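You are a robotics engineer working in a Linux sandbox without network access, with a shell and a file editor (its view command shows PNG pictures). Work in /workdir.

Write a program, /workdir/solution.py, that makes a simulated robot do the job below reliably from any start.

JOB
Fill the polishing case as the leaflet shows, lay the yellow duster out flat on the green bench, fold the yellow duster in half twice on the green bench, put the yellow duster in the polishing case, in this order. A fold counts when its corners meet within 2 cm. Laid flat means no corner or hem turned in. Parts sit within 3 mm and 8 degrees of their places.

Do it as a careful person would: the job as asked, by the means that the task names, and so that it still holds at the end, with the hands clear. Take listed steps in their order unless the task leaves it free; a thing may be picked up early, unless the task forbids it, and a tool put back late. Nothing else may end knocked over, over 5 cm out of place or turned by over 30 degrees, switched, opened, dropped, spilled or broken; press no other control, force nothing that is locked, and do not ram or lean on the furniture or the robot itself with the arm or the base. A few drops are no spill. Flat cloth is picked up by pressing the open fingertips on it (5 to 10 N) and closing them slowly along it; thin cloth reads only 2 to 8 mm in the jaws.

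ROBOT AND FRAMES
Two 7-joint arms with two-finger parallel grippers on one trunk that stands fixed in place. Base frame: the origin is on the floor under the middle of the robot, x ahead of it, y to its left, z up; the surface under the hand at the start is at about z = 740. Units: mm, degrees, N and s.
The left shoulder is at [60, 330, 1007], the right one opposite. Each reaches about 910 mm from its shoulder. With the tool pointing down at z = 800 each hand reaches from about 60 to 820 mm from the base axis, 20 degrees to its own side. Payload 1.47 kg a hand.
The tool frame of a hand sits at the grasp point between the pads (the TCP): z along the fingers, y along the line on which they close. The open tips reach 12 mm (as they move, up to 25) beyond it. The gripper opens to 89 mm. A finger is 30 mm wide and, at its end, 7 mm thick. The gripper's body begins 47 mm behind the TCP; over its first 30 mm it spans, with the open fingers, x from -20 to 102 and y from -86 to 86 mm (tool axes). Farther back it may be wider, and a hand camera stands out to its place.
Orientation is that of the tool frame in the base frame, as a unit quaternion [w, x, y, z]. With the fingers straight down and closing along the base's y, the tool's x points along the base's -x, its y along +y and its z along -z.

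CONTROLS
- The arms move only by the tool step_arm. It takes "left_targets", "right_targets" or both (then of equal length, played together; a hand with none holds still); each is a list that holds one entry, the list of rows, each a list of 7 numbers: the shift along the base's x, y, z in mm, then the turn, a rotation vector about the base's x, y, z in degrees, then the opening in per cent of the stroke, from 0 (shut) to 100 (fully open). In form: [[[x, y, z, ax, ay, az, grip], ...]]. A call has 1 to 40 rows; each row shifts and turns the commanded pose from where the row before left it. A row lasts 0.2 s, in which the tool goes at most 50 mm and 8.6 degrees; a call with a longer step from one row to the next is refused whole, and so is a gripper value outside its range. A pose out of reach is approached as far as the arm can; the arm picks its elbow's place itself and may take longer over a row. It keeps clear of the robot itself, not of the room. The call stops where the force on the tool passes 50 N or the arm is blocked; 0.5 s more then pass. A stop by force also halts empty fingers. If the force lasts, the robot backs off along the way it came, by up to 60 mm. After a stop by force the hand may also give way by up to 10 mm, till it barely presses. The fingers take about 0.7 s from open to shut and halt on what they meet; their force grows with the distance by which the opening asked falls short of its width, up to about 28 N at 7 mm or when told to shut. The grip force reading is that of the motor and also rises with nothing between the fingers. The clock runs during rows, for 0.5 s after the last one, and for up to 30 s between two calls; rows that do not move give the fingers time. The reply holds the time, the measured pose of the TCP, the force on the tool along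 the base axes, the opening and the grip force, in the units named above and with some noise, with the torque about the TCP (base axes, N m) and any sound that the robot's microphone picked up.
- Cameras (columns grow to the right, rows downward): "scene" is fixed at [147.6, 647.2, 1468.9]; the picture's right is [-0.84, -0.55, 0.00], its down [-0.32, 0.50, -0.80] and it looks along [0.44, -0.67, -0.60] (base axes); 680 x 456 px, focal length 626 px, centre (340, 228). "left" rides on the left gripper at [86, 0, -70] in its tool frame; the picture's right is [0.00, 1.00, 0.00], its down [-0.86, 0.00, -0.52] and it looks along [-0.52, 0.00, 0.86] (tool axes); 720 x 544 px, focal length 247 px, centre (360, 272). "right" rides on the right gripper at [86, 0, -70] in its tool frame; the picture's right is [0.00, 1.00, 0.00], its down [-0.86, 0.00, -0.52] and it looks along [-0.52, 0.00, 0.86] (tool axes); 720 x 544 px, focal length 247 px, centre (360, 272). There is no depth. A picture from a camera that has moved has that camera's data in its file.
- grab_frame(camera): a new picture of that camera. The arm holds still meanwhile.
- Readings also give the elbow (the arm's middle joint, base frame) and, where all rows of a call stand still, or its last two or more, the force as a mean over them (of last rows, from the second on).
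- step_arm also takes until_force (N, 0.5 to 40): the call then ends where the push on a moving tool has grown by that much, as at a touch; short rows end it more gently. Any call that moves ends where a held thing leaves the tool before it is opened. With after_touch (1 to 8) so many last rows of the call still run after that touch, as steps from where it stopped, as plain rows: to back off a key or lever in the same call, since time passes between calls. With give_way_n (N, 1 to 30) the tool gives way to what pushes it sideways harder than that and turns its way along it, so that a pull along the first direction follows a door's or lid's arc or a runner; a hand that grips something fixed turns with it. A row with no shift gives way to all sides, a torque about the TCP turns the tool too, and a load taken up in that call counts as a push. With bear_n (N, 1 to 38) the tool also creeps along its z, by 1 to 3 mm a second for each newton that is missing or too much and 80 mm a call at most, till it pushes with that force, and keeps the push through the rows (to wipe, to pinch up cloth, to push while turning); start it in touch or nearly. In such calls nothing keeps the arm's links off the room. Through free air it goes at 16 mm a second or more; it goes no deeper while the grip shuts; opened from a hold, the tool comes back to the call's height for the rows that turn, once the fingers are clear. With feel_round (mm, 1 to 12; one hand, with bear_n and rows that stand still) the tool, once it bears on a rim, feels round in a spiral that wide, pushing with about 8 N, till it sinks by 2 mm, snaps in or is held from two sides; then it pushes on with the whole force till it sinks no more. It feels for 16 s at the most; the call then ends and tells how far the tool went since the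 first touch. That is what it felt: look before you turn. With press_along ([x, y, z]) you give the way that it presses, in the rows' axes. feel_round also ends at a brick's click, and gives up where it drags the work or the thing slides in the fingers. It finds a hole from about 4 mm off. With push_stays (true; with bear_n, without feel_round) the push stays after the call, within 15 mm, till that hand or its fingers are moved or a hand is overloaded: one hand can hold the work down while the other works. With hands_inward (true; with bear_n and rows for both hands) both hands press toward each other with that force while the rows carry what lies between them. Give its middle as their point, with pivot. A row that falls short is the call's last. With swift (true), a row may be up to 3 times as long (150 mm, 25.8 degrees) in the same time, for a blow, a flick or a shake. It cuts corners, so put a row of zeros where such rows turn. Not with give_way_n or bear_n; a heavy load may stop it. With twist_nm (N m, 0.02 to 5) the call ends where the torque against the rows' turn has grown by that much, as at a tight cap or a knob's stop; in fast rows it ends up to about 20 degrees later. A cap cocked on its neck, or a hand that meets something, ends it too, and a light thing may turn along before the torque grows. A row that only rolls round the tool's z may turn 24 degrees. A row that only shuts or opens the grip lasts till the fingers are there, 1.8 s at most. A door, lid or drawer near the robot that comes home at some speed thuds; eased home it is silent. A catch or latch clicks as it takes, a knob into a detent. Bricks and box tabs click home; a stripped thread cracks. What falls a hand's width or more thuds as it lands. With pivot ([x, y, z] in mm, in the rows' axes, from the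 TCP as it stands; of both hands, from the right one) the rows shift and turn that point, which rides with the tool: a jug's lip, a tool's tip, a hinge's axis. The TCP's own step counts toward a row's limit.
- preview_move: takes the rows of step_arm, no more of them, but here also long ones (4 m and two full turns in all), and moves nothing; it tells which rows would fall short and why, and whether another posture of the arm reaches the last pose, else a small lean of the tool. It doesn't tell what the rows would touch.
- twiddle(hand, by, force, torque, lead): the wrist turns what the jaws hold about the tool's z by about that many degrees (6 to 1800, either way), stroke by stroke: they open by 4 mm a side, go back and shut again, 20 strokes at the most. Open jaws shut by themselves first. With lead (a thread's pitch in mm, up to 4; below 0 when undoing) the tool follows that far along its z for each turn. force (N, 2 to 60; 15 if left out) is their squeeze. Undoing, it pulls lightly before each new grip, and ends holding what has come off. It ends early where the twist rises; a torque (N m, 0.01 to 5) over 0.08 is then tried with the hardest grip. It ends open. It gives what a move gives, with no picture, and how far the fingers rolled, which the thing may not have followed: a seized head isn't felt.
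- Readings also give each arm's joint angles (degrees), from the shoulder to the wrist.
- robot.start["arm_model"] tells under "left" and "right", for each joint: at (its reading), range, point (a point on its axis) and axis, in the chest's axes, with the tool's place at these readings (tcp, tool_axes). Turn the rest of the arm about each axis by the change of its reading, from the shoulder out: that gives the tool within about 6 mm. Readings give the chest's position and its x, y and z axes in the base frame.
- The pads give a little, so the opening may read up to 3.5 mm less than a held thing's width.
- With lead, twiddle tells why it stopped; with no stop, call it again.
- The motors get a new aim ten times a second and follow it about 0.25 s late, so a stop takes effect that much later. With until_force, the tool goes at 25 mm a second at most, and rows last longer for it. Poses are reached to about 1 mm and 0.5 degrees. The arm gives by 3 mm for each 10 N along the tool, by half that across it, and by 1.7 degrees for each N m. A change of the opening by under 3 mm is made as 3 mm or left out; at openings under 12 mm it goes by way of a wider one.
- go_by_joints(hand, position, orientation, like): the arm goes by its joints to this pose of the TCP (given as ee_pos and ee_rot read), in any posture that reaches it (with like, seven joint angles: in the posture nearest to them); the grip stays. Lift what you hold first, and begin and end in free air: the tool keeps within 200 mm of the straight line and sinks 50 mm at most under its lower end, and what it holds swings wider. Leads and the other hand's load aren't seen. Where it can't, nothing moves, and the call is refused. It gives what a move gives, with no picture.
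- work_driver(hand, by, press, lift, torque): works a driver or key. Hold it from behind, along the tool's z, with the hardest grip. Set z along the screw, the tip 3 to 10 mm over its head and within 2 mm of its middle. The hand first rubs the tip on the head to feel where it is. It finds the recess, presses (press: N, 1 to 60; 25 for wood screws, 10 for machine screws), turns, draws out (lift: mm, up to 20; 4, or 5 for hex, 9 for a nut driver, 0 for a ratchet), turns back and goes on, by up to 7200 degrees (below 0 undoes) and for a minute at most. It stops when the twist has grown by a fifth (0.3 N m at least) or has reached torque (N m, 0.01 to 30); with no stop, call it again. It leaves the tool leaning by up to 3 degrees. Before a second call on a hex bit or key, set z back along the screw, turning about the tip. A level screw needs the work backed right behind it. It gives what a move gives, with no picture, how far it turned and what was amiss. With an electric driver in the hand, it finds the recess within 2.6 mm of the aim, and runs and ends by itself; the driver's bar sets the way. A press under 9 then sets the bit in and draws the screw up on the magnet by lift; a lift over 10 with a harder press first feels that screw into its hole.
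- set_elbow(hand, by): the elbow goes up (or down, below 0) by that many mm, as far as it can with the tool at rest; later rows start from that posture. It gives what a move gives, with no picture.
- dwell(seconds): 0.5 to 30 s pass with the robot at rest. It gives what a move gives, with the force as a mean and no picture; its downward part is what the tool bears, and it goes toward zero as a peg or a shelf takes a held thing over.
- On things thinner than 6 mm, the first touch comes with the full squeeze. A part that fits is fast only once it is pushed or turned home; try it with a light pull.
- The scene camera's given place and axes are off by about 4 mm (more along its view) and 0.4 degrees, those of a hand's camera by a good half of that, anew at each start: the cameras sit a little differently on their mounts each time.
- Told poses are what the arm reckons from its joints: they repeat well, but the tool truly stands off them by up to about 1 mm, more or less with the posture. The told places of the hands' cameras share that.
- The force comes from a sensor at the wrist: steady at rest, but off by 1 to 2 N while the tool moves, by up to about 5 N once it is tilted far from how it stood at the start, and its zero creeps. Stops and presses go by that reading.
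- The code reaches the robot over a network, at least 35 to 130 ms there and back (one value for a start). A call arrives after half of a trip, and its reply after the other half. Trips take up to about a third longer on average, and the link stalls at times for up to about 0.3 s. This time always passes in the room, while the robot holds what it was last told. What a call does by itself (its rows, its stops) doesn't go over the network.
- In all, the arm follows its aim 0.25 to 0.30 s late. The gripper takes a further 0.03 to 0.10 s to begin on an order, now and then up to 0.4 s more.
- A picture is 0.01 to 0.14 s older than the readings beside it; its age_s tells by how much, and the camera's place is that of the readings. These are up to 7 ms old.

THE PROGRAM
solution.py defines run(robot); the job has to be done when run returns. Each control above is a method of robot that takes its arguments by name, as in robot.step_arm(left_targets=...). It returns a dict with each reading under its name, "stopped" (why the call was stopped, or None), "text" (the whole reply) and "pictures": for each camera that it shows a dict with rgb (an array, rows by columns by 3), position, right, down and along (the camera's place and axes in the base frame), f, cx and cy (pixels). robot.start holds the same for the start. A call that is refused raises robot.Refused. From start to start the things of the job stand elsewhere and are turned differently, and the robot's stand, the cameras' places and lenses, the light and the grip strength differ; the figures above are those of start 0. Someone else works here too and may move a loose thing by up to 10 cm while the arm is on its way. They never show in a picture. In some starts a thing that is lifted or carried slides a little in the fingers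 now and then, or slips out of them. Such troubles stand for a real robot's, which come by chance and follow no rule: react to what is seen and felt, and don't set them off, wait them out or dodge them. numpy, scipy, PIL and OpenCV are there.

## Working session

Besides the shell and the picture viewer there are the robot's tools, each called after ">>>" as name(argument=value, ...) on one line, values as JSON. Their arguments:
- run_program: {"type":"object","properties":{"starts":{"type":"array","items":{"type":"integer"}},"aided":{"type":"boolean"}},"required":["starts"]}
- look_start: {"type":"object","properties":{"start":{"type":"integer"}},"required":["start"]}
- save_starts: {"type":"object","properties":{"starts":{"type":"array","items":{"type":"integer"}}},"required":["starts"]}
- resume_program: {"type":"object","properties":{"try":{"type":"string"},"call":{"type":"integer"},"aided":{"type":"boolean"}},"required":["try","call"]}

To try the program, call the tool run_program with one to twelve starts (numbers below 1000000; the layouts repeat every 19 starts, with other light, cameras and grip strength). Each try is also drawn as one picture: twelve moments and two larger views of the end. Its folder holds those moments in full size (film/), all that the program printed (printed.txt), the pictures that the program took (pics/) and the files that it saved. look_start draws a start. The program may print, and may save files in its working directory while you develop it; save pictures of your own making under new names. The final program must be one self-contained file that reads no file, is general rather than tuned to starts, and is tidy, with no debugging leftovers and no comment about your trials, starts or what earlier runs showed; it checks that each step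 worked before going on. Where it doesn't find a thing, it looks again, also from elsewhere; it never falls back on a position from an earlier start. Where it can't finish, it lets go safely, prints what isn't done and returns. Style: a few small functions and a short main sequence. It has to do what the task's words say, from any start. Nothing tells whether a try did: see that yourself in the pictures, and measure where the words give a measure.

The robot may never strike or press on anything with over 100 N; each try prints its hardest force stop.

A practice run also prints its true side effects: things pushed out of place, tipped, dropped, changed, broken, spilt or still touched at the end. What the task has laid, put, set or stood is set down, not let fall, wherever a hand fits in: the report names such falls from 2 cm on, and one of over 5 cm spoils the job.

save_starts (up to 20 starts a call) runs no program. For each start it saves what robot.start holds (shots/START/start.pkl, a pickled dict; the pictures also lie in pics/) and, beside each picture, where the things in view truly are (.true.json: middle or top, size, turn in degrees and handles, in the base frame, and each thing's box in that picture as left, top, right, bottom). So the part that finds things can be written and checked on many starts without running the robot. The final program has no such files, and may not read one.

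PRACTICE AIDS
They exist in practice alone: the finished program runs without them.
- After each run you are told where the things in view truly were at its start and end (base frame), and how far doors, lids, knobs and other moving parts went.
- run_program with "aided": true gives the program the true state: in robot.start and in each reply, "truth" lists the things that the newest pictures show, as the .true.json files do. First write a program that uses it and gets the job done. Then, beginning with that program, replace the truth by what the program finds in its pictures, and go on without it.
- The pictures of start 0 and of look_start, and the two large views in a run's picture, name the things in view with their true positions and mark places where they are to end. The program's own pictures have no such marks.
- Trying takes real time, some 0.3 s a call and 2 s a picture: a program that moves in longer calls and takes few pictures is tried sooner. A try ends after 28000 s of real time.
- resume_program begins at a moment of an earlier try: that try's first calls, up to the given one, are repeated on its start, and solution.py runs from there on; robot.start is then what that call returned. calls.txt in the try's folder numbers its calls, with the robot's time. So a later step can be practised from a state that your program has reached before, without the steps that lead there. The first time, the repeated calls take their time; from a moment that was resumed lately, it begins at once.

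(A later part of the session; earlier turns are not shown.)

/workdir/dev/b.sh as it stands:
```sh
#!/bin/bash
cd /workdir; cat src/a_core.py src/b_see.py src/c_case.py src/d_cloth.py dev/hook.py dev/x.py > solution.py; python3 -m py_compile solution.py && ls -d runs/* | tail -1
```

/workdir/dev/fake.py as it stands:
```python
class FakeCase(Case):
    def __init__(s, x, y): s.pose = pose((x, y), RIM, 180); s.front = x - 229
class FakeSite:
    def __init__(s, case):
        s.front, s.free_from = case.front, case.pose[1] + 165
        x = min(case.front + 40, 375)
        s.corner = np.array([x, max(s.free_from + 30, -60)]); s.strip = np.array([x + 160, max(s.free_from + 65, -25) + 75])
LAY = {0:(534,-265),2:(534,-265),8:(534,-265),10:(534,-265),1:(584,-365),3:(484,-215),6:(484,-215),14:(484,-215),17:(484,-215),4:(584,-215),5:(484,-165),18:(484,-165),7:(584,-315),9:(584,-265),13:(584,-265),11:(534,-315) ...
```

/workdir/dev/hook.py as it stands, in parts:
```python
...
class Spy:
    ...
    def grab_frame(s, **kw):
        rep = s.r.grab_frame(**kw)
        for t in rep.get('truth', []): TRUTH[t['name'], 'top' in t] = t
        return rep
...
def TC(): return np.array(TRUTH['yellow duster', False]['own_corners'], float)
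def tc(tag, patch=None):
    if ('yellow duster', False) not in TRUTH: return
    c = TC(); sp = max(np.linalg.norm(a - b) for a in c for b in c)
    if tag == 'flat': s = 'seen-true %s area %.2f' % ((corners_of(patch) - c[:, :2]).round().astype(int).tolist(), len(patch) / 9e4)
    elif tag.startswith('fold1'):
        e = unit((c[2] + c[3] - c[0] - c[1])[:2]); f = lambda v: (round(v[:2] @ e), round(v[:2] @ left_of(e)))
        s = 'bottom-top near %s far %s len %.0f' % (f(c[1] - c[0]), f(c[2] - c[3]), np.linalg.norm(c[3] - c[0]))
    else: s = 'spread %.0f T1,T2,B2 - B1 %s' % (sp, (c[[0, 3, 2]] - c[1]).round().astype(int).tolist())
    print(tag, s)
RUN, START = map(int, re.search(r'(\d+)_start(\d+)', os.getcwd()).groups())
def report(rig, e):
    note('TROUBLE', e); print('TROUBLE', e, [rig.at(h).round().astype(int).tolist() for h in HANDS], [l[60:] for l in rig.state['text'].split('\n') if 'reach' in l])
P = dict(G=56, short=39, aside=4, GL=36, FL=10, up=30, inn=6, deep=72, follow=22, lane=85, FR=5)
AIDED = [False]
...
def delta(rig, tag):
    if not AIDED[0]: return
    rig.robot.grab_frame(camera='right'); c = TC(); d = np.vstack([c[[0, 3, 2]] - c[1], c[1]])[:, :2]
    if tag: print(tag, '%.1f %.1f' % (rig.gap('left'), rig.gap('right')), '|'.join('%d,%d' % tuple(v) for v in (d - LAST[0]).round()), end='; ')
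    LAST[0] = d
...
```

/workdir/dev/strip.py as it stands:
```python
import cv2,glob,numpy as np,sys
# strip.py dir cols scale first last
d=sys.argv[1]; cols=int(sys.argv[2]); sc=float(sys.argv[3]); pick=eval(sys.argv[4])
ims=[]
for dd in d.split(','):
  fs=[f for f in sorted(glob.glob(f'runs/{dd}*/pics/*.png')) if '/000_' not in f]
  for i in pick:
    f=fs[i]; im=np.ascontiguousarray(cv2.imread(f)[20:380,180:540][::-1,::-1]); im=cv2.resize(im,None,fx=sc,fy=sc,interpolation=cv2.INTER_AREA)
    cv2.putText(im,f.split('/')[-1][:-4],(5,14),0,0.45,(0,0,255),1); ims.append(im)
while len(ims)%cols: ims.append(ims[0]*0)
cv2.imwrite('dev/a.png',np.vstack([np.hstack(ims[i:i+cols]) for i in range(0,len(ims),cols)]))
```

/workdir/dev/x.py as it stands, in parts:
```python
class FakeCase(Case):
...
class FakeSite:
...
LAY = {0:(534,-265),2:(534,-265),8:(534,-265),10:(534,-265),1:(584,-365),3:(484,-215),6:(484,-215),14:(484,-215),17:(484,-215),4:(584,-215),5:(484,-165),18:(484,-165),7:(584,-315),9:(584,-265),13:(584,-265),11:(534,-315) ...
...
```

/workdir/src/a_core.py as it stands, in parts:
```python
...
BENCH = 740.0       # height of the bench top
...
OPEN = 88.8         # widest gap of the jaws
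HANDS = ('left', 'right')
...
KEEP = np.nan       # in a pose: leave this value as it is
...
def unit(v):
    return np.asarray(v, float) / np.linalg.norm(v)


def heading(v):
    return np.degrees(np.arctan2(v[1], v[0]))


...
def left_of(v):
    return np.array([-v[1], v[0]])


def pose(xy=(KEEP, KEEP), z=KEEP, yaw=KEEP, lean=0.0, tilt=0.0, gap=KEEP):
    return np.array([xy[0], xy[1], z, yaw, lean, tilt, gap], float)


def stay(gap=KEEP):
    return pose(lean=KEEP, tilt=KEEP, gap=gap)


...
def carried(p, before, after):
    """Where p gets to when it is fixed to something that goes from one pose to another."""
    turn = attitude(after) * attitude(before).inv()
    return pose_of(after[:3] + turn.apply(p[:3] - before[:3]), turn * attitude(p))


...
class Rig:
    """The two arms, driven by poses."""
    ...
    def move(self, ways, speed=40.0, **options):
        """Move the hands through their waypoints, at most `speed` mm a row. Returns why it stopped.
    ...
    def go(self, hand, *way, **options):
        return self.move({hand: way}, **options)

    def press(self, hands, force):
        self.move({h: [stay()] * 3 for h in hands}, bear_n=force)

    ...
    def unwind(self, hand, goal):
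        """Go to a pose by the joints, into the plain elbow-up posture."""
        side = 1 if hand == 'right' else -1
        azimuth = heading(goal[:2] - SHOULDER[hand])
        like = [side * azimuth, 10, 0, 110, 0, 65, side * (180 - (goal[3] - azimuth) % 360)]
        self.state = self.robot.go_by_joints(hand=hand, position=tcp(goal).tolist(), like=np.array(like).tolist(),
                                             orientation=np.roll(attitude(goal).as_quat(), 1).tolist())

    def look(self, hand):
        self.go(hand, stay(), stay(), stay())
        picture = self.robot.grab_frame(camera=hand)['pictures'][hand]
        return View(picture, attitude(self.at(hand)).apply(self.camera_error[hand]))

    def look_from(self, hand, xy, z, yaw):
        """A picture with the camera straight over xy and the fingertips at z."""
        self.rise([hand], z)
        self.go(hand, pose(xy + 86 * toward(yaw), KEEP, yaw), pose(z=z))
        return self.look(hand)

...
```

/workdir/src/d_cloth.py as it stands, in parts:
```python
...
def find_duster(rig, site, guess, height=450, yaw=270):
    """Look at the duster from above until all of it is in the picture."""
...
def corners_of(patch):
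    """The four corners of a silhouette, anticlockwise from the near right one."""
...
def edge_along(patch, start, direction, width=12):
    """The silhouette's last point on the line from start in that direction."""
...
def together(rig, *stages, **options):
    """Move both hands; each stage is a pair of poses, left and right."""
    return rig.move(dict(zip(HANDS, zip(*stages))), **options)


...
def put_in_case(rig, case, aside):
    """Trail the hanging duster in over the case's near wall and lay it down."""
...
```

View /workdir/dev/a.png

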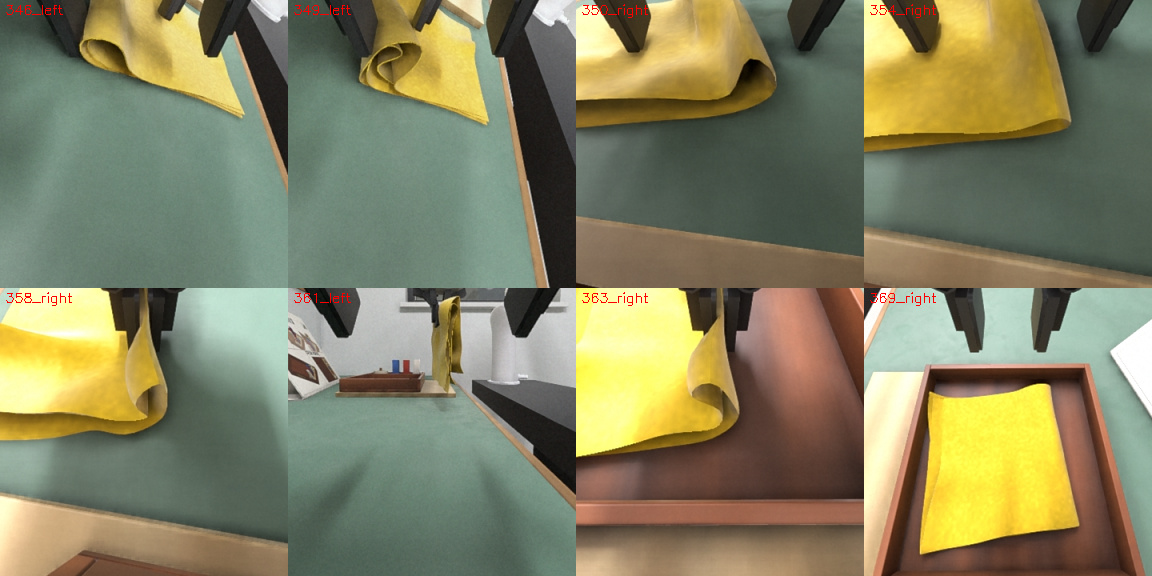

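```bash
cd /workdir; for d in runs/0[6-9]* runs/10[0-5]*; do n=$(basename $d); if grep -q "case spread\|laid\|clamp" $d/printed.txt 2>/dev/null; then echo "$n: $(tail -n 4 $d/printed.txt | tr '\n' ' ' | sed 's/T1,T2,B2 - B1//g; s/, /,/g' | cut -c1-330)"; fi; done | tail -32
```

```text
084_start37: lift2 4.0 12.0 B2,T2 - tips [[-2,22,-4],[-2,25,4]] let2 spread 11  [[-7,9,0],[-7,7,4],[-3,5,4]] fold2 spread 11  [[-7,9,0],[-7,7,4],[-3,5,4]] case spread 141  [[-22,8,0],[-38,-108,18],[-76,-117,18]] 
085_start37: fold2 spread 11  [[-7,9,0],[-7,7,4],[-3,5,4]] gap 8.8 2.8 free 91 hang spread 182  [[-6,7,0],[-34,-74,157],[-32,-72,162]] case spread 54  [[-23,-10,-2],[-41,10,-2],[-52,13,0]] 
086_start37: fold2 spread 11  [[-7,9,0],[-7,7,4],[-3,5,4]] gap 3.6 3.6 free 88 hang spread 175  [[-8,8,0],[16,-79,127],[13,-90,144]] case spread 84  [[-46,-65,26],[-3,-63,-17],[-31,-43,-17]] 
087_start37: fold2 spread 11  [[-7,9,0],[-7,7,4],[-3,5,4]] gap 4.8 4.0 free 50 hang spread 172  [[-116,-61,112],[-116,-46,117],[-106,-36,129]] case spread 147  [[-124,-79,0],[-112,29,0],[-103,61,0]] 
097_start37: force [-0.3  0.8  1.3] gap 6.8 [1.  1.2 2.8] clamped spread 20  [[-9,9,1],[-6,9,3],[6,19,3]] gap 4.0 T1,B1,B2,T2 - tips [[-35,59,-143],[-11,60,-134],[-44,67,-143],[-40,50,-143]] 
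098_start37: force [ 0.1  0.6 -0.2] gap 6.8 [2.4 2.2 0.8] clamped spread 14  [[-7,10,1],[-7,8,3],[2,14,3]] gap 2.4 T1,B1,B2,T2 - tips [[-17,67,-103],[-7,64,-95],[-33,64,-87],[-25,62,-95]] 
099_start37: force [ 0.1  0.5 -0.3] gap 6.0 [ 8.8  4.  -1. ] clamped spread 11  [[-7,9,0],[-6,6,3],[0,11,3]] gap 2.4 T1,B1,B2,T2 - tips [[1,57,-103],[5,50,-96],[-7,63,-86],[-8,55,-94]] 
100_start37: clamped spread 31  [[-8,8,0],[-5,4,5],[19,22,3]] gap 2.8 T1,B1,B2,T2 - tips [[-4,74,-110],[0,65,-103],[-35,74,-73],[-24,62,-100]] laid spread 28  [[-7,12,1],[-3,-2,7],[19,15,4]] case spread 31  [[-6,13,0],[-2,-1,5],[23,17,1]] 
101_start37: clamped spread 11  [[-8,8,0],[-5,2,3],[1,9,3]] gap 2.4 T1,B1,B2,T2 - tips [[12,61,-105],[12,48,-101],[-4,66,-87],[-9,58,-97]] laid spread 21  [[-7,19,0],[-11,1,9],[-4,14,5]] case spread 19  [[-6,18,0],[-5,4,8],[5,13,5]] 
102_start37:     ~~~~~~~~~^^^^^^^^^^^^^^^^^^^^^^^^^^^^^^^^^^^^^^^^^^^^^^^^^^^^^^^^^^^^^^^^^^^^^^^^^^^   File "solution.py",line 179,in move     raise Trouble(f'the {missed[0]} hand did not get there: {stopped or "out of reach"}') <run_path>.Trouble: the left hand did not get there: stopped in row 3 (left hand): the held thing left the tool; 
103_start37: {} spread 42  [[-34,9,1],[-42,-5,2],[-28,13,3]] gaps 3.6 4.4 3.6 pinch 1,0|2,0|3,1|-7,0 prop 1,-6|4,-8|0,17|-9,-10 slid 1,-18|9,-18|-19,-10|-32,16 clamp 4,7|5,7|12,-2|2,3 laid -10,22|-14,29|2,19 {'laneL': 60,'lane': 122} spread 54  [[-37,14,0],[-36,5,2],[-30,38,23]] gaps 2.4 2.8 2.8 pinch 5,-2|6,-3|17,16|-13,4 prop -6,-28|-2,-24
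104_start37: {} spread 37  [[5,10,1],[-28,6,1],[-32,6,1]] TROUBLE the right hand did not get there: out of reach [[436,394,850,270,55,0,89],[346,147,832,90,0,-45,0]] ["ow 8 (row 8: the arm would meet the robot's body; short by 7.0 mm and 0.0 degrees)"] TROUBLE the left hand did not get there: out of reach [[403,211,924,270,1,0,89],[346,144,8
105_start37: {} spread 11  [[-7,9,0],[-7,7,4],[-3,5,4]] gaps 5.2 3.2 2.8 pinch 0,1|-1,2|-1,2|-3,1 raise -1,-2|1,-2|6,3|-16,-11 clamp 0,-1|3,-7|8,-6|-10,-6 laid -14,22|-38,7|-35,12 hang [ -16   27 -123] [-31  39 -91] {} spread 48  [[-22,29,0],[-42,7,23],[-25,16,19]] TROUBLE the right hand did not get there: out of reach [[377,403,850,270,55,0
```

```bash
cd /workdir; cat > dev/w.py <<'EOF'
def solo(rig, patch, lane=78, deep=72, G=84, F=8, tilt=2, tmax=5, shots=(56, 30), over=0):
    c = corners_of(patch)
    across = unit(c[1] - c[2]); way = -left_of(across)
    middle = edge_along(patch, c[2] + across * lane, -way, 15)
    delta(rig, '')
    rig.go('left', pose(middle - across * 190, 830, heading(across), gap=OPEN), pose(middle - across * 150, 775, heading(across), 50))
    def at(g, t): return pose(middle + way * (deep - g / 2 + over * (G - g) / G), KEEP, heading(-across), 0, t, g)
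    grip = at(G, tilt)
    rig.go('right', pose(grip, 860, *grip[3:]), pose(grip, BENCH + 4, *grip[3:]), speed=30)
    rig.press(['right'], F)
    gs = [*range(G - 4, 15, -4), 0, 0, 0]
    for lo, hi in zip([*shots, -1], [99, *shots]):
        rig.go('right', *[at(g or 4, min(tmax, tilt * (G + 7) / (g + 7))) * [1, 1, 1, 1, 1, 1, g > 0] for g in gs if lo < g <= hi], bear_n=F)
        rig.robot.grab_frame(camera='left')
    delta(rig, 'clamp')
    held = rig.at('right')[:2]
    rig.go('left', pose(held - across * 200, 850, 270, 55))
    rig.go('right', pose(held + way * 10, 780), pose(held + way * 50, 850), pose(z=905), speed=12)
    rig.look('left'); print(str((TC() - rig.at('right')[:3]).round().astype(int).tolist()).replace(' ', ''))
    return (middle - c.mean(0)) @ across
VAR = [dict()]
def run(robot):
    rig = Rig(Spy(robot)); AIDED[0] = 'truth' in robot.start
    case = FakeCase(*LAY[START % 19]); site = FakeSite(case); v = VAR[RUN - 110]
    try:
        patch = find_duster(rig, site, site.strip - (70, 0), 300); tc(str(v))
        P['deep'] = v.get('deep', 72) - 12
        put_in_case(rig, case, solo(rig, patch, **v))
        rig.look_from('right', case.at(0, -10), 900, 90); tc('case')
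    except Trouble as e: report(rig, e)
EOF
cat dev/fake.py dev/w.py > dev/x.py; sh dev/b.sh
```

```text
runs/109_start37
```

>>> resume_program(try="084_start37", call=291, aided=true)

```text
start 37: the program ran to its end; ended at 533 s after 26 calls; force stops 0; side effects: none; picture: runs/110_start37/film.png
truly, at the start (base frame, mm): white compound bar middle [301.0, -63.0, 783.0], turned -104.0 degrees; red compound bar middle [336.0, -127.0, 783.0], turned 125.0 degrees; blue compound bar middle [324.0, -176.0, 783.0], turned -90.0 degrees; hard buffing wheel middle [276.0, -269.0, 758.0], turned -116.0 degrees; yellow duster middle [627.0, 425.0, 753.0], its own corners [[498.0, 382.0, 741.0], [710.0, 329.0, 741.0], [747.0, 481.0, 741.0], [553.0, 533.0, 741.0]], 40% lying open; green bench top [645.0, -92.0, 740.0], turned -90.0 degrees; polishing case top [484.0, -117.0, 758.0], turned -90.0 degrees; polishing case middle [484.0, -165.0, 779.0], turned -90.0 degrees; polishing board middle [442.0, -165.0, 746.0], turned -90.0 degrees; polishing leaflet middle [790.0, -144.0, 873.0], turned -76.0 degrees
truly, at the end (base frame, mm): white compound bar middle [410.0, -263.0, 805.0], turned -90.0 degrees; red compound bar middle [449.0, -263.0, 805.0], turned 90.0 degrees; blue compound bar middle [489.0, -263.0, 805.0], turned -91.0 degrees; hard buffing wheel middle [547.0, -262.0, 784.0], turned -111.0 degrees; yellow duster middle [477.0, -106.0, 763.0], its own corners [[400.0, -28.0, 759.0], [407.0, -36.0, 759.0], [425.0, -39.0, 762.0], [410.0, -36.0, 764.0]], 26% lying open; green bench top [645.0, -92.0, 740.0], turned -90.0 degrees; polishing case top [484.0, -117.0, 758.0], turned -90.0 degrees; polishing board middle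 [442.0, -165.0, 746.0], turned -90.0 degrees; polishing case middle [485.0, -165.0, 779.0], turned -90.0 degrees; polishing leaflet middle [790.0, -144.0, 873.0], turned -76.0 degrees
{} spread 11 T1,T2,B2 - B1 [[-7, 9, 0], [-7, 7, 4], [-3, 5, 4]]
clamp 88.8 8.0 0,1|1,0|6,-1|-12,-1; [[-14,83,-103],[-5,74,-100],[-22,72,-64],[-25,75,-84]]
laid 88.8 6.8 1,-1|11,-6|19,-6|125,-187; let 88.8 30.0 -1,-1|-2,-1|-4,-1|-3,1; case spread 27 T1,T2,B2 - B1 [[-7, 8, 0], [3, 0, 5], [18, -3, 3]]
```

```bash
cd /workdir; python3 dev/strip.py 110 4 0.8 "[-8,-7,-6,-5,-4,-3,-2,-1]"
```

```text
(no output)
```

View /workdir/dev/a.png

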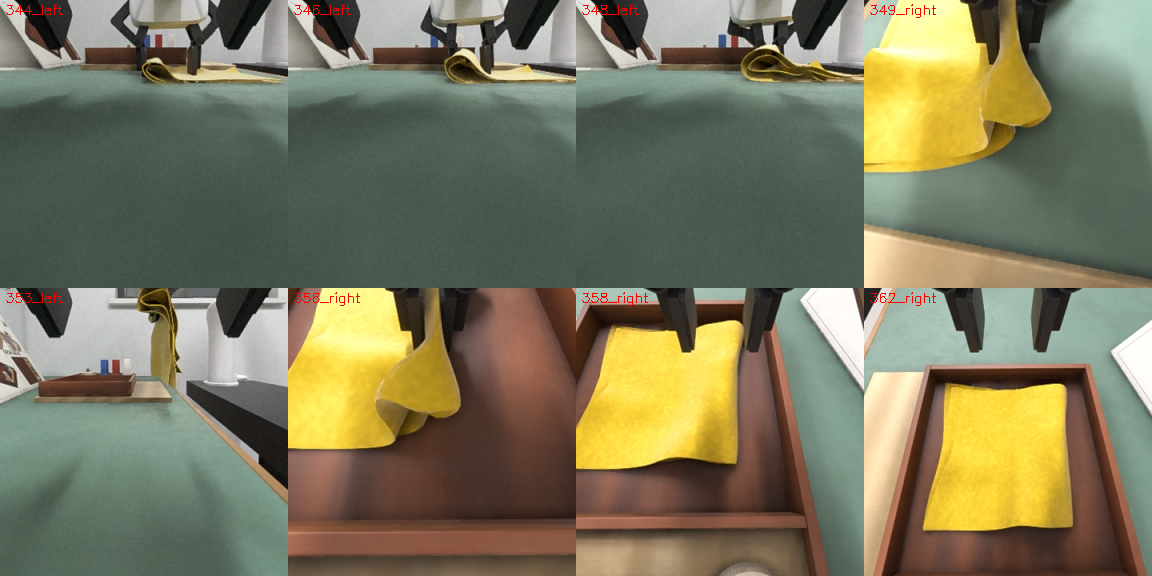

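```bash
cd /workdir; cat > dev/w.py <<'EOF'
def duo(rig, case, patch, lanes=(32, 126), leans=(22, 0), deep=72, G=84, F=7, tilt=2, tmax=5, both=True):
    c = corners_of(patch)
    across = unit(c[1] - c[2]); way = -left_of(across)
    ends = [edge_along(patch, c[2] + across * l, -way, 15) for l in lanes]
    delta(rig, '')
    def at(g, t, z=KEEP, gap=None): return [pose(e + way * (deep - g / 2), z + 0.26 * lean, heading(s * across), lean, -s * t, g if gap is None else gap) for e, lean, s in zip(ends, leans, (1, -1))]
    out = [p + np.r_[-s * across * 40, 0, 0, 0, 0, 0] for p, s in zip(at(G, tilt, 870), (1, -1))]
    together(rig, out, at(G, tilt, 800), at(G, tilt, BENCH + 4), speed=30)
    rig.press(HANDS, F)
    gs = [*range(G - 4, 15, -4), 0, 0, 0]
    together(rig, *[at(g or 4, min(tmax, tilt * (G + 7) / (g + 7)), gap=g) for g in gs], bear_n=F)
    rig.robot.grab_frame(camera='left'); delta(rig, 'clamp')
    hands = HANDS
    if not both:
        held = rig.at('left')[:2]; hands = ['right']
        rig.go('left', stay(30), stay())
        rig.go('left', pose(held - across * 50, 830, lean=28), pose(held - across * 200, 850, 270, 55, gap=OPEN), speed=25)
    frame = pose(c.mean(0) + way * ((ends[1] - c.mean(0)) @ way + deep), BENCH, heading(way))
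    held = {h: rig.at(h) for h in hands}
    def carry(*frames, **kw): rig.move({h: [np.append(carried(p, frame, f)[:6], f[6]) for f in frames] for h, p in held.items()}, **kw)
    def up(d, z): return pose(frame[:2] + way * d, z, frame[3])
    def to(x, z, gap=KEEP): return pose(case.at(x, -48), z, case.pose[3], gap=gap)
    carry(up(10, 778), up(50, 848), up(50, 880), speed=12)
    rig.look('left'); print(str((TC() - rig.at('right')[:3]).round().astype(int).tolist()).replace(' ', ''))
    end = deep - 82
    carry(to(140, 880), speed=20); carry(to(135, 860), to(90, 838), to(end + 30, 803), to(end + 6, 780), to(end, 766), speed=12)
    delta(rig, 'laid')
    carry(to(end - 8, 766, 30), to(end - 15, 788), to(end - 35, 838), speed=8)
    delta(rig, 'let')
    rig.go('left', pose(rig.at('left')[:2] + (-60, 200), 900, 270))
VAR = [dict()]
def run(robot):
    rig = Rig(Spy(robot)); AIDED[0] = 'truth' in robot.start
    case = FakeCase(*LAY[START % 19]); site = FakeSite(case); v = VAR[RUN - 111]
    try:
        patch = find_duster(rig, site, site.strip - (70, 0), 300); tc(str(v))
        duo(rig, case, patch, **v)
        rig.look_from('right', case.at(0, -10), 900, 90); tc('case')
    except Trouble as e: report(rig, e)
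EOF
cat dev/fake.py dev/w.py > dev/x.py; sh dev/b.sh
```

```text
runs/110_start37
```

>>> resume_program(try="084_start37", call=291, aided=true)

```text
start 37: the program ran to its end; ended at 515 s after 13 calls; force stops 0; side effects: lk duster is still touched; picture: runs/111_start37/film.png
truly, at the start (base frame, mm): white compound bar middle [301.0, -63.0, 783.0], turned -104.0 degrees; red compound bar middle [336.0, -127.0, 783.0], turned 125.0 degrees; blue compound bar middle [324.0, -176.0, 783.0], turned -90.0 degrees; hard buffing wheel middle [276.0, -269.0, 758.0], turned -116.0 degrees; yellow duster middle [627.0, 425.0, 753.0], its own corners [[498.0, 382.0, 741.0], [710.0, 329.0, 741.0], [747.0, 481.0, 741.0], [553.0, 533.0, 741.0]], 40% lying open; green bench top [645.0, -92.0, 740.0], turned -90.0 degrees; polishing case top [484.0, -117.0, 758.0], turned -90.0 degrees; polishing case middle [484.0, -165.0, 779.0], turned -90.0 degrees; polishing board middle [442.0, -165.0, 746.0], turned -90.0 degrees; polishing leaflet middle [790.0, -144.0, 873.0], turned -76.0 degrees
truly, at the end (base frame, mm): white compound bar middle [410.0, -263.0, 805.0], turned -90.0 degrees; red compound bar middle [449.0, -263.0, 805.0], turned 90.0 degrees; blue compound bar middle [489.0, -263.0, 805.0], turned -91.0 degrees; hard buffing wheel middle [547.0, -262.0, 784.0], turned -111.0 degrees; yellow duster middle [523.0, -39.0, 855.0], its own corners [[519.0, 38.0, 789.0], [508.0, 14.0, 780.0], [510.0, 33.0, 806.0], [509.0, 27.0, 796.0]], 7% lying open; green bench top [645.0, -92.0, 740.0], turned -90.0 degrees; polishing case top [484.0, -117.0, 758.0], turned -90.0 degrees; polishing case middle [485.0, -165.0, 779.0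], turned -90.0 degrees; polishing board middle [442.0, -165.0, 746.0], turned -90.0 degrees; polishing leaflet middle [790.0, -144.0, 873.0], turned -76.0 degrees
{} spread 11 T1,T2,B2 - B1 [[-7, 9, 0], [-7, 7, 4], [-3, 5, 4]]
clamp 8.4 4.8 1,1|1,0|5,5|-3,2; [[-12,129,-90],[-12,108,-101],[-26,126,-73],[-22,121,-82]]
TROUBLE the left hand did not get there: out of reach [[519, 1, 887, 273, 22, -5, 0], [534, -95, 881, 93, 1, 5, 0]] ['w 13 (row 13: joint 1 at its end (1 is at the shoulder); short by 16.0 mm and 0.0 degrees)']
```

```bash
cd /workdir; python3 dev/strip.py 111 3 0.8 "[-6,-5,-4,-3,-2,-1]"
```

```text
(no output)
```

View /workdir/dev/a.png

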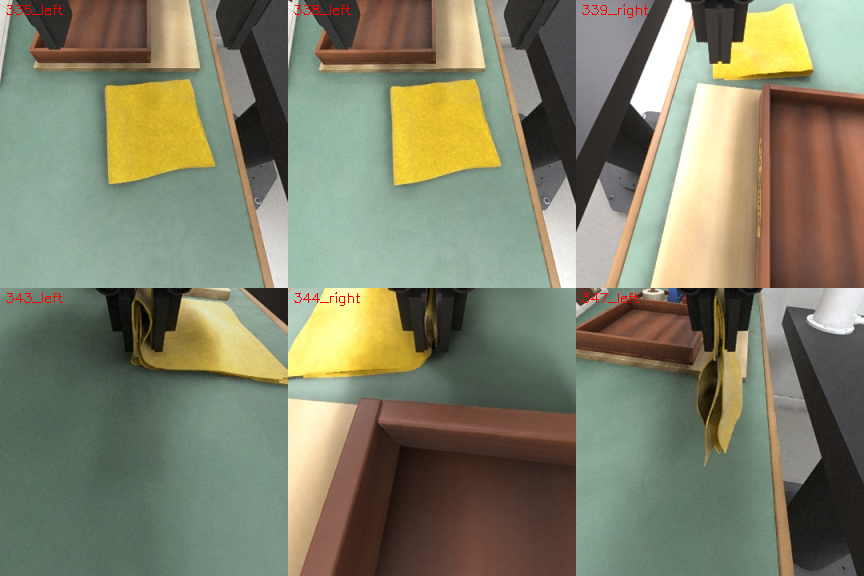

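```bash
cd /workdir; python3 - <<'EOF'
s=open('dev/w.py').read()
s=s.replace("pose(case.at(x, -48), z,","pose(case.at(-x, -48), z,")
s=s.replace("    together(rig, out, at(G","    for h, p in zip(HANDS, out): rig.unwind(h, pose(p, 940, p[3]))\n    together(rig, out, at(G")
s=s.replace("VAR = [dict()]","VAR = [0, dict(), dict(both=False, lanes=(25, 88), leans=(20, 8))]")
open('dev/w.py','w').write(s)
EOF
cat dev/fake.py dev/w.py > dev/x.py; sh dev/b.sh
```

```text
runs/111_start37
```

>>> resume_program(try="084_start37", call=291, aided=true)

```text
start 37: the program ran to its end; ended at 535 s after 24 calls; force stops 0; side effects: none; picture: runs/112_start37/film.png
truly, at the start (base frame, mm): white compound bar middle [301.0, -63.0, 783.0], turned -104.0 degrees; red compound bar middle [336.0, -127.0, 783.0], turned 125.0 degrees; blue compound bar middle [324.0, -176.0, 783.0], turned -90.0 degrees; hard buffing wheel middle [276.0, -269.0, 758.0], turned -116.0 degrees; yellow duster middle [627.0, 425.0, 753.0], its own corners [[498.0, 382.0, 741.0], [710.0, 329.0, 741.0], [747.0, 481.0, 741.0], [553.0, 533.0, 741.0]], 40% lying open; green bench top [645.0, -92.0, 740.0], turned -90.0 degrees; polishing case top [484.0, -117.0, 758.0], turned -90.0 degrees; polishing case middle [484.0, -165.0, 779.0], turned -90.0 degrees; polishing board middle [442.0, -165.0, 746.0], turned -90.0 degrees; polishing leaflet middle [790.0, -144.0, 873.0], turned -76.0 degrees
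truly, at the end (base frame, mm): white compound bar middle [410.0, -263.0, 805.0], turned -90.0 degrees; red compound bar middle [449.0, -263.0, 805.0], turned 90.0 degrees; blue compound bar middle [489.0, -263.0, 805.0], turned -91.0 degrees; hard buffing wheel middle [547.0, -262.0, 784.0], turned -111.0 degrees; yellow duster middle [477.0, -110.0, 765.0], its own corners [[408.0, -33.0, 759.0], [391.0, -67.0, 759.0], [417.0, -37.0, 761.0], [409.0, -38.0, 762.0]], 26% lying open; green bench top [645.0, -92.0, 740.0], turned -90.0 degrees; polishing case top [484.0, -117.0, 758.0], turned -90.0 degrees; polishing board middle [442.0, -165.0, 746.0], turned -90.0 degrees; polishing case middle [485.0, -165.0, 779.0], turned -90.0 degrees; polishing leaflet middle [790.0, -144.0, 873.0], turned -76.0 degrees
{} spread 11 T1,T2,B2 - B1 [[-7, 9, 0], [-7, 7, 4], [-3, 5, 4]]
clamp 12.8 6.4 1,1|-1,-2|-1,-2|0,5; [[-4,126,-97],[2,91,-119],[-20,123,-79],[-13,121,-91]]
laid 12.0 4.4 23,24|28,25|32,28|94,-223; let 30.0 29.6 0,0|-2,-1|-2,-1|0,0; case spread 40 T1,T2,B2 - B1 [[17, 34, 0], [18, 29, 3], [26, 30, 2]]
```

>>> resume_program(try="084_start37", call=291, aided=true)

```text
start 37: the program ran to its end; ended at 540 s after 26 calls; force stops 0; side effects: none; picture: runs/113_start37/film.png
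truly, at the start (base frame, mm): white compound bar middle [301.0, -63.0, 783.0], turned -104.0 degrees; red compound bar middle [336.0, -127.0, 783.0], turned 125.0 degrees; blue compound bar middle [324.0, -176.0, 783.0], turned -90.0 degrees; hard buffing wheel middle [276.0, -269.0, 758.0], turned -116.0 degrees; yellow duster middle [627.0, 425.0, 753.0], its own corners [[498.0, 382.0, 741.0], [710.0, 329.0, 741.0], [747.0, 481.0, 741.0], [553.0, 533.0, 741.0]], 40% lying open; green bench top [645.0, -92.0, 740.0], turned -90.0 degrees; polishing case top [484.0, -117.0, 758.0], turned -90.0 degrees; polishing case middle [484.0, -165.0, 779.0], turned -90.0 degrees; polishing board middle [442.0, -165.0, 746.0], turned -90.0 degrees; polishing leaflet middle [790.0, -144.0, 873.0], turned -76.0 degrees
truly, at the end (base frame, mm): white compound bar middle [410.0, -263.0, 805.0], turned -90.0 degrees; red compound bar middle [449.0, -263.0, 805.0], turned 90.0 degrees; blue compound bar middle [489.0, -263.0, 805.0], turned -91.0 degrees; hard buffing wheel middle [547.0, -262.0, 784.0], turned -111.0 degrees; yellow duster middle [486.0, -111.0, 766.0], its own corners [[420.0, -32.0, 759.0], [418.0, -43.0, 759.0], [426.0, -40.0, 764.0], [417.0, -42.0, 765.0]], 25% lying open; green bench top [645.0, -92.0, 740.0], turned -90.0 degrees; polishing case top [484.0, -117.0, 758.0], turned -90.0 degrees; polishing board middle [442.0, -165.0, 746.0], turned -90.0 degrees; polishing case middle [485.0, -165.0, 779.0], turned -90.0 degrees; polishing leaflet middle [790.0, -144.0, 873.0], turned -76.0 degrees; red tape gun middle [644.0, 679.0, 769.0], turned 10.0 degrees
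{'both': False, 'lanes': (25, 88), 'leans': (20, 8)} spread 11 T1,T2,B2 - B1 [[-7, 9, 0], [-7, 7, 4], [-3, 5, 4]]
clamp 9.2 9.2 2,2|1,-2|4,-2|-3,6; [[-40,89,-80],[-31,76,-87],[-59,72,-62],[-51,74,-76]]
laid 88.8 4.4 6,-1|2,-5|4,-1|124,-201; let 88.8 30.4 1,1|3,1|3,1|0,1; case spread 12 T1,T2,B2 - B1 [[2, 11, 0], [-1, 1, 6], [8, 3, 5]]
```

```bash
cd /workdir; python3 dev/strip.py 112,113 6 0.55 "[-6,-5,-4,-3,-2,-1]"
```

```text
(no output)
```

View /workdir/dev/a.png

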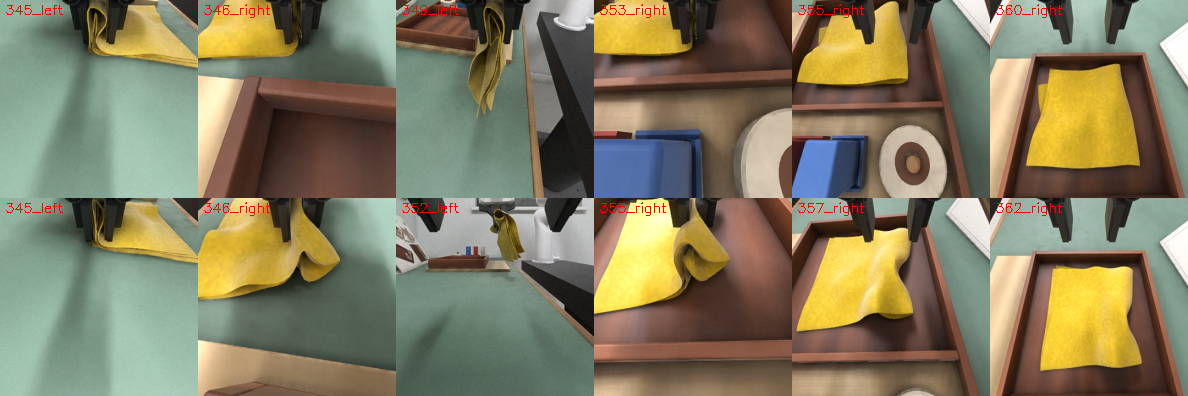

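```bash
cd /workdir; for s in 19 20 23; do echo == $s; grep -n "fold_second\|fold_first\|lay_flat\|slide" runs/106_start$s/joints.txt | awk '{print $1,$2}' | awk -F'[: ]' '{last[$3]=$2} END{for(k in last) print k,last[k]}'; done; sed -n '285,293p' runs/084_start37/calls.txt; head -5 runs/106_start19/calls.txt
```

```text
== 19
fold_second 457
fold_first 422
slide 365
== 20
fold_second 530
fold_first 496
slide 440
== 23
fold_second 371
fold_first 338
slide 285
285 484.4 s step_arm
286 484.5 s grab_frame
287 485.9 s step_arm
288 492.8 s step_arm
289 494.2 s step_arm
290 495.4 s step_arm
291 495.5 s grab_frame
292 496.5 s step_arm
293 499.0 s step_arm
1 5.2 s go_by_joints
2 7.4 s go_by_joints
3 8.8 s step_arm
4 12.3 s step_arm
5 13.6 s step_arm
```

```bash
cd /workdir; for p in "19 457" "20 530" "23 371" "19 365" "20 440" "23 285"; do set -- $p; echo == $p; awk -v t=$2 '$2>t-1.5 && $2<t+8' runs/106_start$1/calls.txt | head -6 | tr '\n' ';'; echo; done; cat runs/106_start20/printed.txt runs/106_start23/printed.txt | cut -c1-260
```

```text
== 19 457
264 456.9 s step_arm;265 458.5 s step_arm;266 459.8 s step_arm;267 459.9 s grab_frame;268 460.1 s grab_frame;269 461.4 s step_arm;
== 20 530
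324 530.4 s step_arm;325 531.9 s step_arm;326 533.1 s step_arm;327 533.2 s grab_frame;328 533.4 s grab_frame;329 534.6 s step_arm;
== 23 371
219 371.4 s step_arm;220 372.8 s step_arm;221 374.1 s step_arm;222 374.2 s grab_frame;223 374.6 s grab_frame;224 376.0 s step_arm;
== 19 365
225 364.8 s step_arm;226 365.9 s step_arm;227 368.3 s step_arm;228 370.7 s step_arm;229 371.9 s step_arm;230 372.0 s grab_frame;
== 20 440
285 439.8 s step_arm;286 441.6 s step_arm;287 444.3 s step_arm;288 447.3 s step_arm;
== 23 285
180 285.0 s step_arm;181 286.0 s step_arm;182 288.3 s step_arm;183 290.6 s step_arm;184 291.8 s step_arm;185 291.9 s grab_frame;
TROUBLE the part has slipped [[420, 400, 1000, 270, 0, 0, 89], [389, -188, 880, 278, 0, 0, 0]] []
TROUBLE the right hand did not get there: stopped in row 15 (right hand): the held thing left the tool; the commanded pose is now the measured one [[420, 400, 1000, 270, 0, 0, 89], [489, -653, 869, 180, 0, 0, 0]] []
FILLED
left error [-1.2 -2.1  0. ]
flat seen-true [[0, 1], [-1, 0], [2, -1], [2, 1]] area 0.99
hang1 2.3 2.3 B-T z near 1 far -4
fold1 bottom-top near (8, -11) far (10, -2) len 300
lift2 12.5 3.6 B2, T2 - tips [[4, 25, -7], [3, 27, 15]]
let2 spread 34 T1,T2,B2 - B1 [[-12, 7, 0], [-5, -7, 15], [15, -4, 18]]
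fold2 spread 20 T1,T2,B2 - B1 [[-12, 7, 0], [-9, -8, 2], [-1, -8, 7]]
raise 2.0 0.0 -1,-1|1,-2|18,23|-20,-10; clamp 88.8 6.3 -1,1|-2,0|7,-2|0,2; laid 88.8 2.6 13,1|12,-24|-20,-6|141,-312; let 88.8 29.7 1,1|-1,0|1,-1|0,0; case spread 53 T1,T2,B2 - B1 [[0, 9, 16], [1, -34, 15], [5, 6, -20]]
FILLED
left error [-1.7 -3.3  0. ]
flat seen-true [[0, 0], [1, 0], [2, 0], [1, 1]] area 1.00
hang1 2.4 2.4 B-T z near 3 far -1
fold1 bottom-top near (5, -11) far (5, -4) len 302
lift2 4.3 12.0 B2, T2 - tips [[-2, 20, -2], [-1, 23, 4]]
let2 spread 13 T1,T2,B2 - B1 [[-9, 10, 0], [-13, 0, 3], [-9, -3, 3]]
fold2 spread 13 T1,T2,B2 - B1 [[-9, 10, 0], [-13, 0, 3], [-9, -3, 3]]
raise 4.8 0.0 0,-1|2,1|0,1|-8,-8; clamp 88.8 3.1 -1,0|-5,-2|-9,-2|10,0; laid 88.8 3.1 -2,-5|5,-5|0,-7|126,-196; let 88.8 30.4 0,0|0,0|6,2|0,0; case spread 15 T1,T2,B2 - B1 [[-12, 4, 0], [-11, -6, 3], [-12, -9, 3]]
```

```bash
cd /workdir; cat > dev/w.py <<'EOF'
def duo(rig, case, patch, lanes=(24, 86), leans=(28, 0), deep=72, G=84, F=7, tilt=2, tmax=5, stop=22, low=763, rise=0):
    c = corners_of(patch)
    across = unit(c[1] - c[2]); way = -left_of(across)
    ends = [edge_along(patch, c[2] + across * l, -way, 15) for l in lanes]
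    delta(rig, '')
    def at(g, t, z=KEEP, gap=None):
        return [pose(e + way * (deep - gg / 2), z + 0.26 * lean, heading(s * across), lean, -s * t, gg if gap is None or s > 0 else gap) for e, lean, s, gg in zip(ends, leans, (1, -1), (max(g, stop), g))]
    out = [p + np.r_[-s * across * 40, 0, 0, 0, 0, 0] for p, s in zip(at(G, tilt, 870), (1, -1))]
    for h, p in zip(HANDS, out): rig.unwind(h, pose(p, 940, p[3]))
    together(rig, out, at(G, tilt, 800), at(G, tilt, BENCH + 4), speed=30)
    rig.press(HANDS, F)
    gs = [*range(G - 4, 15, -4), 0, 0, 0]
    together(rig, *[at(g or 4, min(tmax, tilt * (G + 7) / (g + 7)), gap=g) for g in gs], bear_n=F)
    rig.robot.grab_frame(camera='left'); delta(rig, 'clamp')
    held = rig.at('left')[:2]; hands = ['right']
    rig.go('left', pose(held - across * 50, 830, lean=28), pose(held - across * 200, 850, 270, 55, gap=OPEN), speed=25)
    frame = pose(c.mean(0) + way * ((ends[1] - c.mean(0)) @ way + deep), BENCH, heading(way))
    held = {h: rig.at(h) for h in hands}
    def carry(*frames, **kw): rig.move({h: [np.append(carried(p, frame, f)[:6], f[6]) for f in frames] for h, p in held.items()}, **kw)
    def up(d, z): return pose(frame[:2] + way * d, z, frame[3])
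    def to(x, z, gap=KEEP): return pose(case.at(-x, -48), z, case.pose[3], gap=gap)
    carry(up(10, 778), up(50, 848), up(50, 880), speed=12)
    rig.look('left'); print(str((TC() - rig.at('right')[:3]).round().astype(int).tolist()).replace(' ', ''))
    end = deep - 82
    carry(to(140, 880), speed=20); carry(to(135, 860), to(90, 838), to(end + 30, 800), to(end + 6, 775), to(end, low), speed=12)
    delta(rig, 'laid')
    carry(to(end - 8, low, 30), to(end - 15, 788), to(end - 35, 838), speed=8)
VAR = {}
def run(robot):
    rig = Rig(Spy(robot)); AIDED[0] = 'truth' in robot.start
    case = FakeCase(*LAY[START % 19]); site = FakeSite(case); v = VAR
    try:
        patch = find_duster(rig, site, site.strip - (70, 0), 300); tc('')
        duo(rig, case, patch, **v)
        rig.look_from('right', case.at(0, -10), 900, 90); tc('case')
    except Trouble as e: report(rig, e)
EOF
cat dev/fake.py dev/w.py > dev/x.py; sh dev/b.sh
```

```text
runs/113_start37
```

>>> resume_program(try="084_start37", call=291, aided=true)

```text
start 37: the program ran to its end; ended at 516 s after 12 calls; force stops 0; side effects: lk duster is still touched; picture: runs/114_start37/film.png
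truly, at the start (base frame, mm): white compound bar middle [301.0, -63.0, 783.0], turned -104.0 degrees; red compound bar middle [336.0, -127.0, 783.0], turned 125.0 degrees; blue compound bar middle [324.0, -176.0, 783.0], turned -90.0 degrees; hard buffing wheel middle [276.0, -269.0, 758.0], turned -116.0 degrees; yellow duster middle [627.0, 425.0, 753.0], its own corners [[498.0, 382.0, 741.0], [710.0, 329.0, 741.0], [747.0, 481.0, 741.0], [553.0, 533.0, 741.0]], 40% lying open; green bench top [645.0, -92.0, 740.0], turned -90.0 degrees; polishing case top [484.0, -117.0, 758.0], turned -90.0 degrees; polishing case middle [484.0, -165.0, 779.0], turned -90.0 degrees; polishing board middle [442.0, -165.0, 746.0], turned -90.0 degrees; polishing leaflet middle [790.0, -144.0, 873.0], turned -76.0 degrees
truly, at the end (base frame, mm): white compound bar middle [410.0, -263.0, 805.0], turned -90.0 degrees; red compound bar middle [449.0, -263.0, 805.0], turned 90.0 degrees; blue compound bar middle [489.0, -263.0, 805.0], turned -91.0 degrees; hard buffing wheel middle [547.0, -262.0, 784.0], turned -111.0 degrees; yellow duster middle [358.0, 98.0, 750.0], its own corners [[284.0, 158.0, 741.0], [292.0, 149.0, 741.0], [293.0, 156.0, 744.0], [282.0, 153.0, 744.0]], 19% lying open; polishing board middle [442.0, -165.0, 746.0], turned -90.0 degrees; polishing case middle [485.0, -165.0, 779.0], turned -90.0 degrees
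 spread 11 T1,T2,B2 - B1 [[-7, 9, 0], [-7, 7, 4], [-3, 5, 4]]
clamp 22.0 9.6 1,1|0,0|0,0|3,6; TROUBLE the left hand did not get there: stopped in row 3 (left hand): the held thing left the tool; the commanded pose is now the measured one [[375, 184, 801, 278, 28, -2, 89], [384, 90, 747, 98, 0, 5, 0]] []
```

>>> resume_program(try="106_start20", call=327, aided=true)

```text
start 20: the program ran to its end; ended at 552 s after 12 calls; force stops 0; side effects: lk duster is still touched; picture: runs/115_start20/film.png
truly, at the start (base frame, mm): white compound bar middle [390.0, -189.0, 771.0], turned -172.0 degrees; red compound bar middle [431.0, -245.0, 783.0], turned -28.0 degrees; blue compound bar middle [379.0, -531.0, 771.0], turned -52.0 degrees; hard buffing wheel middle [423.0, -460.0, 762.0], turned -90.0 degrees; yellow duster middle [714.0, 233.0, 753.0], its own corners [[601.0, 157.0, 741.0], [819.0, 162.0, 741.0], [814.0, 319.0, 741.0], [613.0, 317.0, 741.0]], 40% lying open; green bench top [745.0, -292.0, 740.0], turned -90.0 degrees; polishing case top [584.0, -317.0, 758.0], turned -90.0 degrees; polishing board middle [542.0, -365.0, 746.0], turned -90.0 degrees; polishing case middle [584.0, -365.0, 779.0], turned -90.0 degrees
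truly, at the end (base frame, mm): white compound bar middle [508.0, -462.0, 805.0], turned 90.0 degrees; red compound bar middle [547.0, -462.0, 805.0], turned -90.0 degrees; blue compound bar middle [587.0, -462.0, 805.0], turned -90.0 degrees; hard buffing wheel middle [645.0, -462.0, 784.0], turned -77.0 degrees; yellow duster middle [431.0, 4.0, 748.0], its own corners [[353.0, 75.0, 741.0], [365.0, 65.0, 741.0], [368.0, 57.0, 744.0], [354.0, 50.0, 743.0]], 20% lying open; green bench top [745.0, -292.0, 740.0], turned -90.0 degrees; polishing case top [584.0, -317.0, 758.0], turned -90.0 degrees; polishing board middle [542.0, -365.0, 746.0], turned -90.0 degrees; polishing case middle [584.0, -365.0, 779.0], turned -90.0 degrees
 spread 20 T1,T2,B2 - B1 [[-12, 7, 0], [-9, -8, 2], [-1, -8, 7]]
clamp 21.4 7.6 1,4|-2,-5|6,5|6,9; TROUBLE the left hand did not get there: stopped in row 4 (left hand): the held thing left the tool; the commanded pose is now the measured one [[447, 101, 815, 281, 28, -1, 89], [459, -3, 744, 100, 0, 5, 0]] []
```

>>> resume_program(try="106_start19", call=267, aided=true)

```text
start 19: the program ran to its end; ended at 477 s after 12 calls; force stops 0; side effects: lk duster is still touched; picture: runs/116_start19/film.png
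truly, at the start (base frame, mm): white compound bar middle [391.0, -273.0, 783.0], turned 133.0 degrees; red compound bar middle [359.0, -195.0, 783.0], turned 77.0 degrees; blue compound bar middle [365.0, -415.0, 783.0], turned 171.0 degrees; hard buffing wheel middle [329.0, -339.0, 758.0], turned -69.0 degrees; yellow duster middle [709.0, 323.0, 753.0], its own corners [[586.0, 264.0, 741.0], [803.0, 238.0, 741.0], [821.0, 393.0, 741.0], [621.0, 420.0, 741.0]], 40% lying open; green bench top [695.0, -192.0, 740.0], turned -90.0 degrees; polishing case top [534.0, -217.0, 758.0], turned -90.0 degrees; polishing case middle [534.0, -265.0, 779.0], turned -90.0 degrees; polishing board middle [492.0, -265.0, 746.0], turned -90.0 degrees
truly, at the end (base frame, mm): white compound bar middle [458.0, -363.0, 805.0], turned 90.0 degrees; blue compound bar middle [538.0, -363.0, 805.0], turned -90.0 degrees; yellow duster middle [395.0, 16.0, 749.0], its own corners [[319.0, 79.0, 741.0], [324.0, 68.0, 741.0], [341.0, 71.0, 745.0], [327.0, 77.0, 751.0]], 18% lying open; green bench top [695.0, -192.0, 740.0], turned -90.0 degrees; polishing board middle [492.0, -265.0, 746.0], turned -90.0 degrees; polishing case middle [534.0, -265.0, 779.0], turned -90.0 degrees
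 spread 17 T1,T2,B2 - B1 [[-4, 12, 0], [-2, 9, 11], [1, 3, 13]]
clamp 22.4 4.4 0,0|6,1|11,0|-9,2; TROUBLE the left hand did not get there: stopped in row 4 (left hand): the held thing left the tool; the commanded pose is now the measured one [[428, 111, 819, 272, 28, -1, 89], [426, 3, 744, 92, 0, 4, 0]] []
```

```bash
cd /workdir; python3 dev/strip.py 114,115,116 5 0.6 "[-5,-4,-3,-2,-1]"
```

```text
(no output)
```

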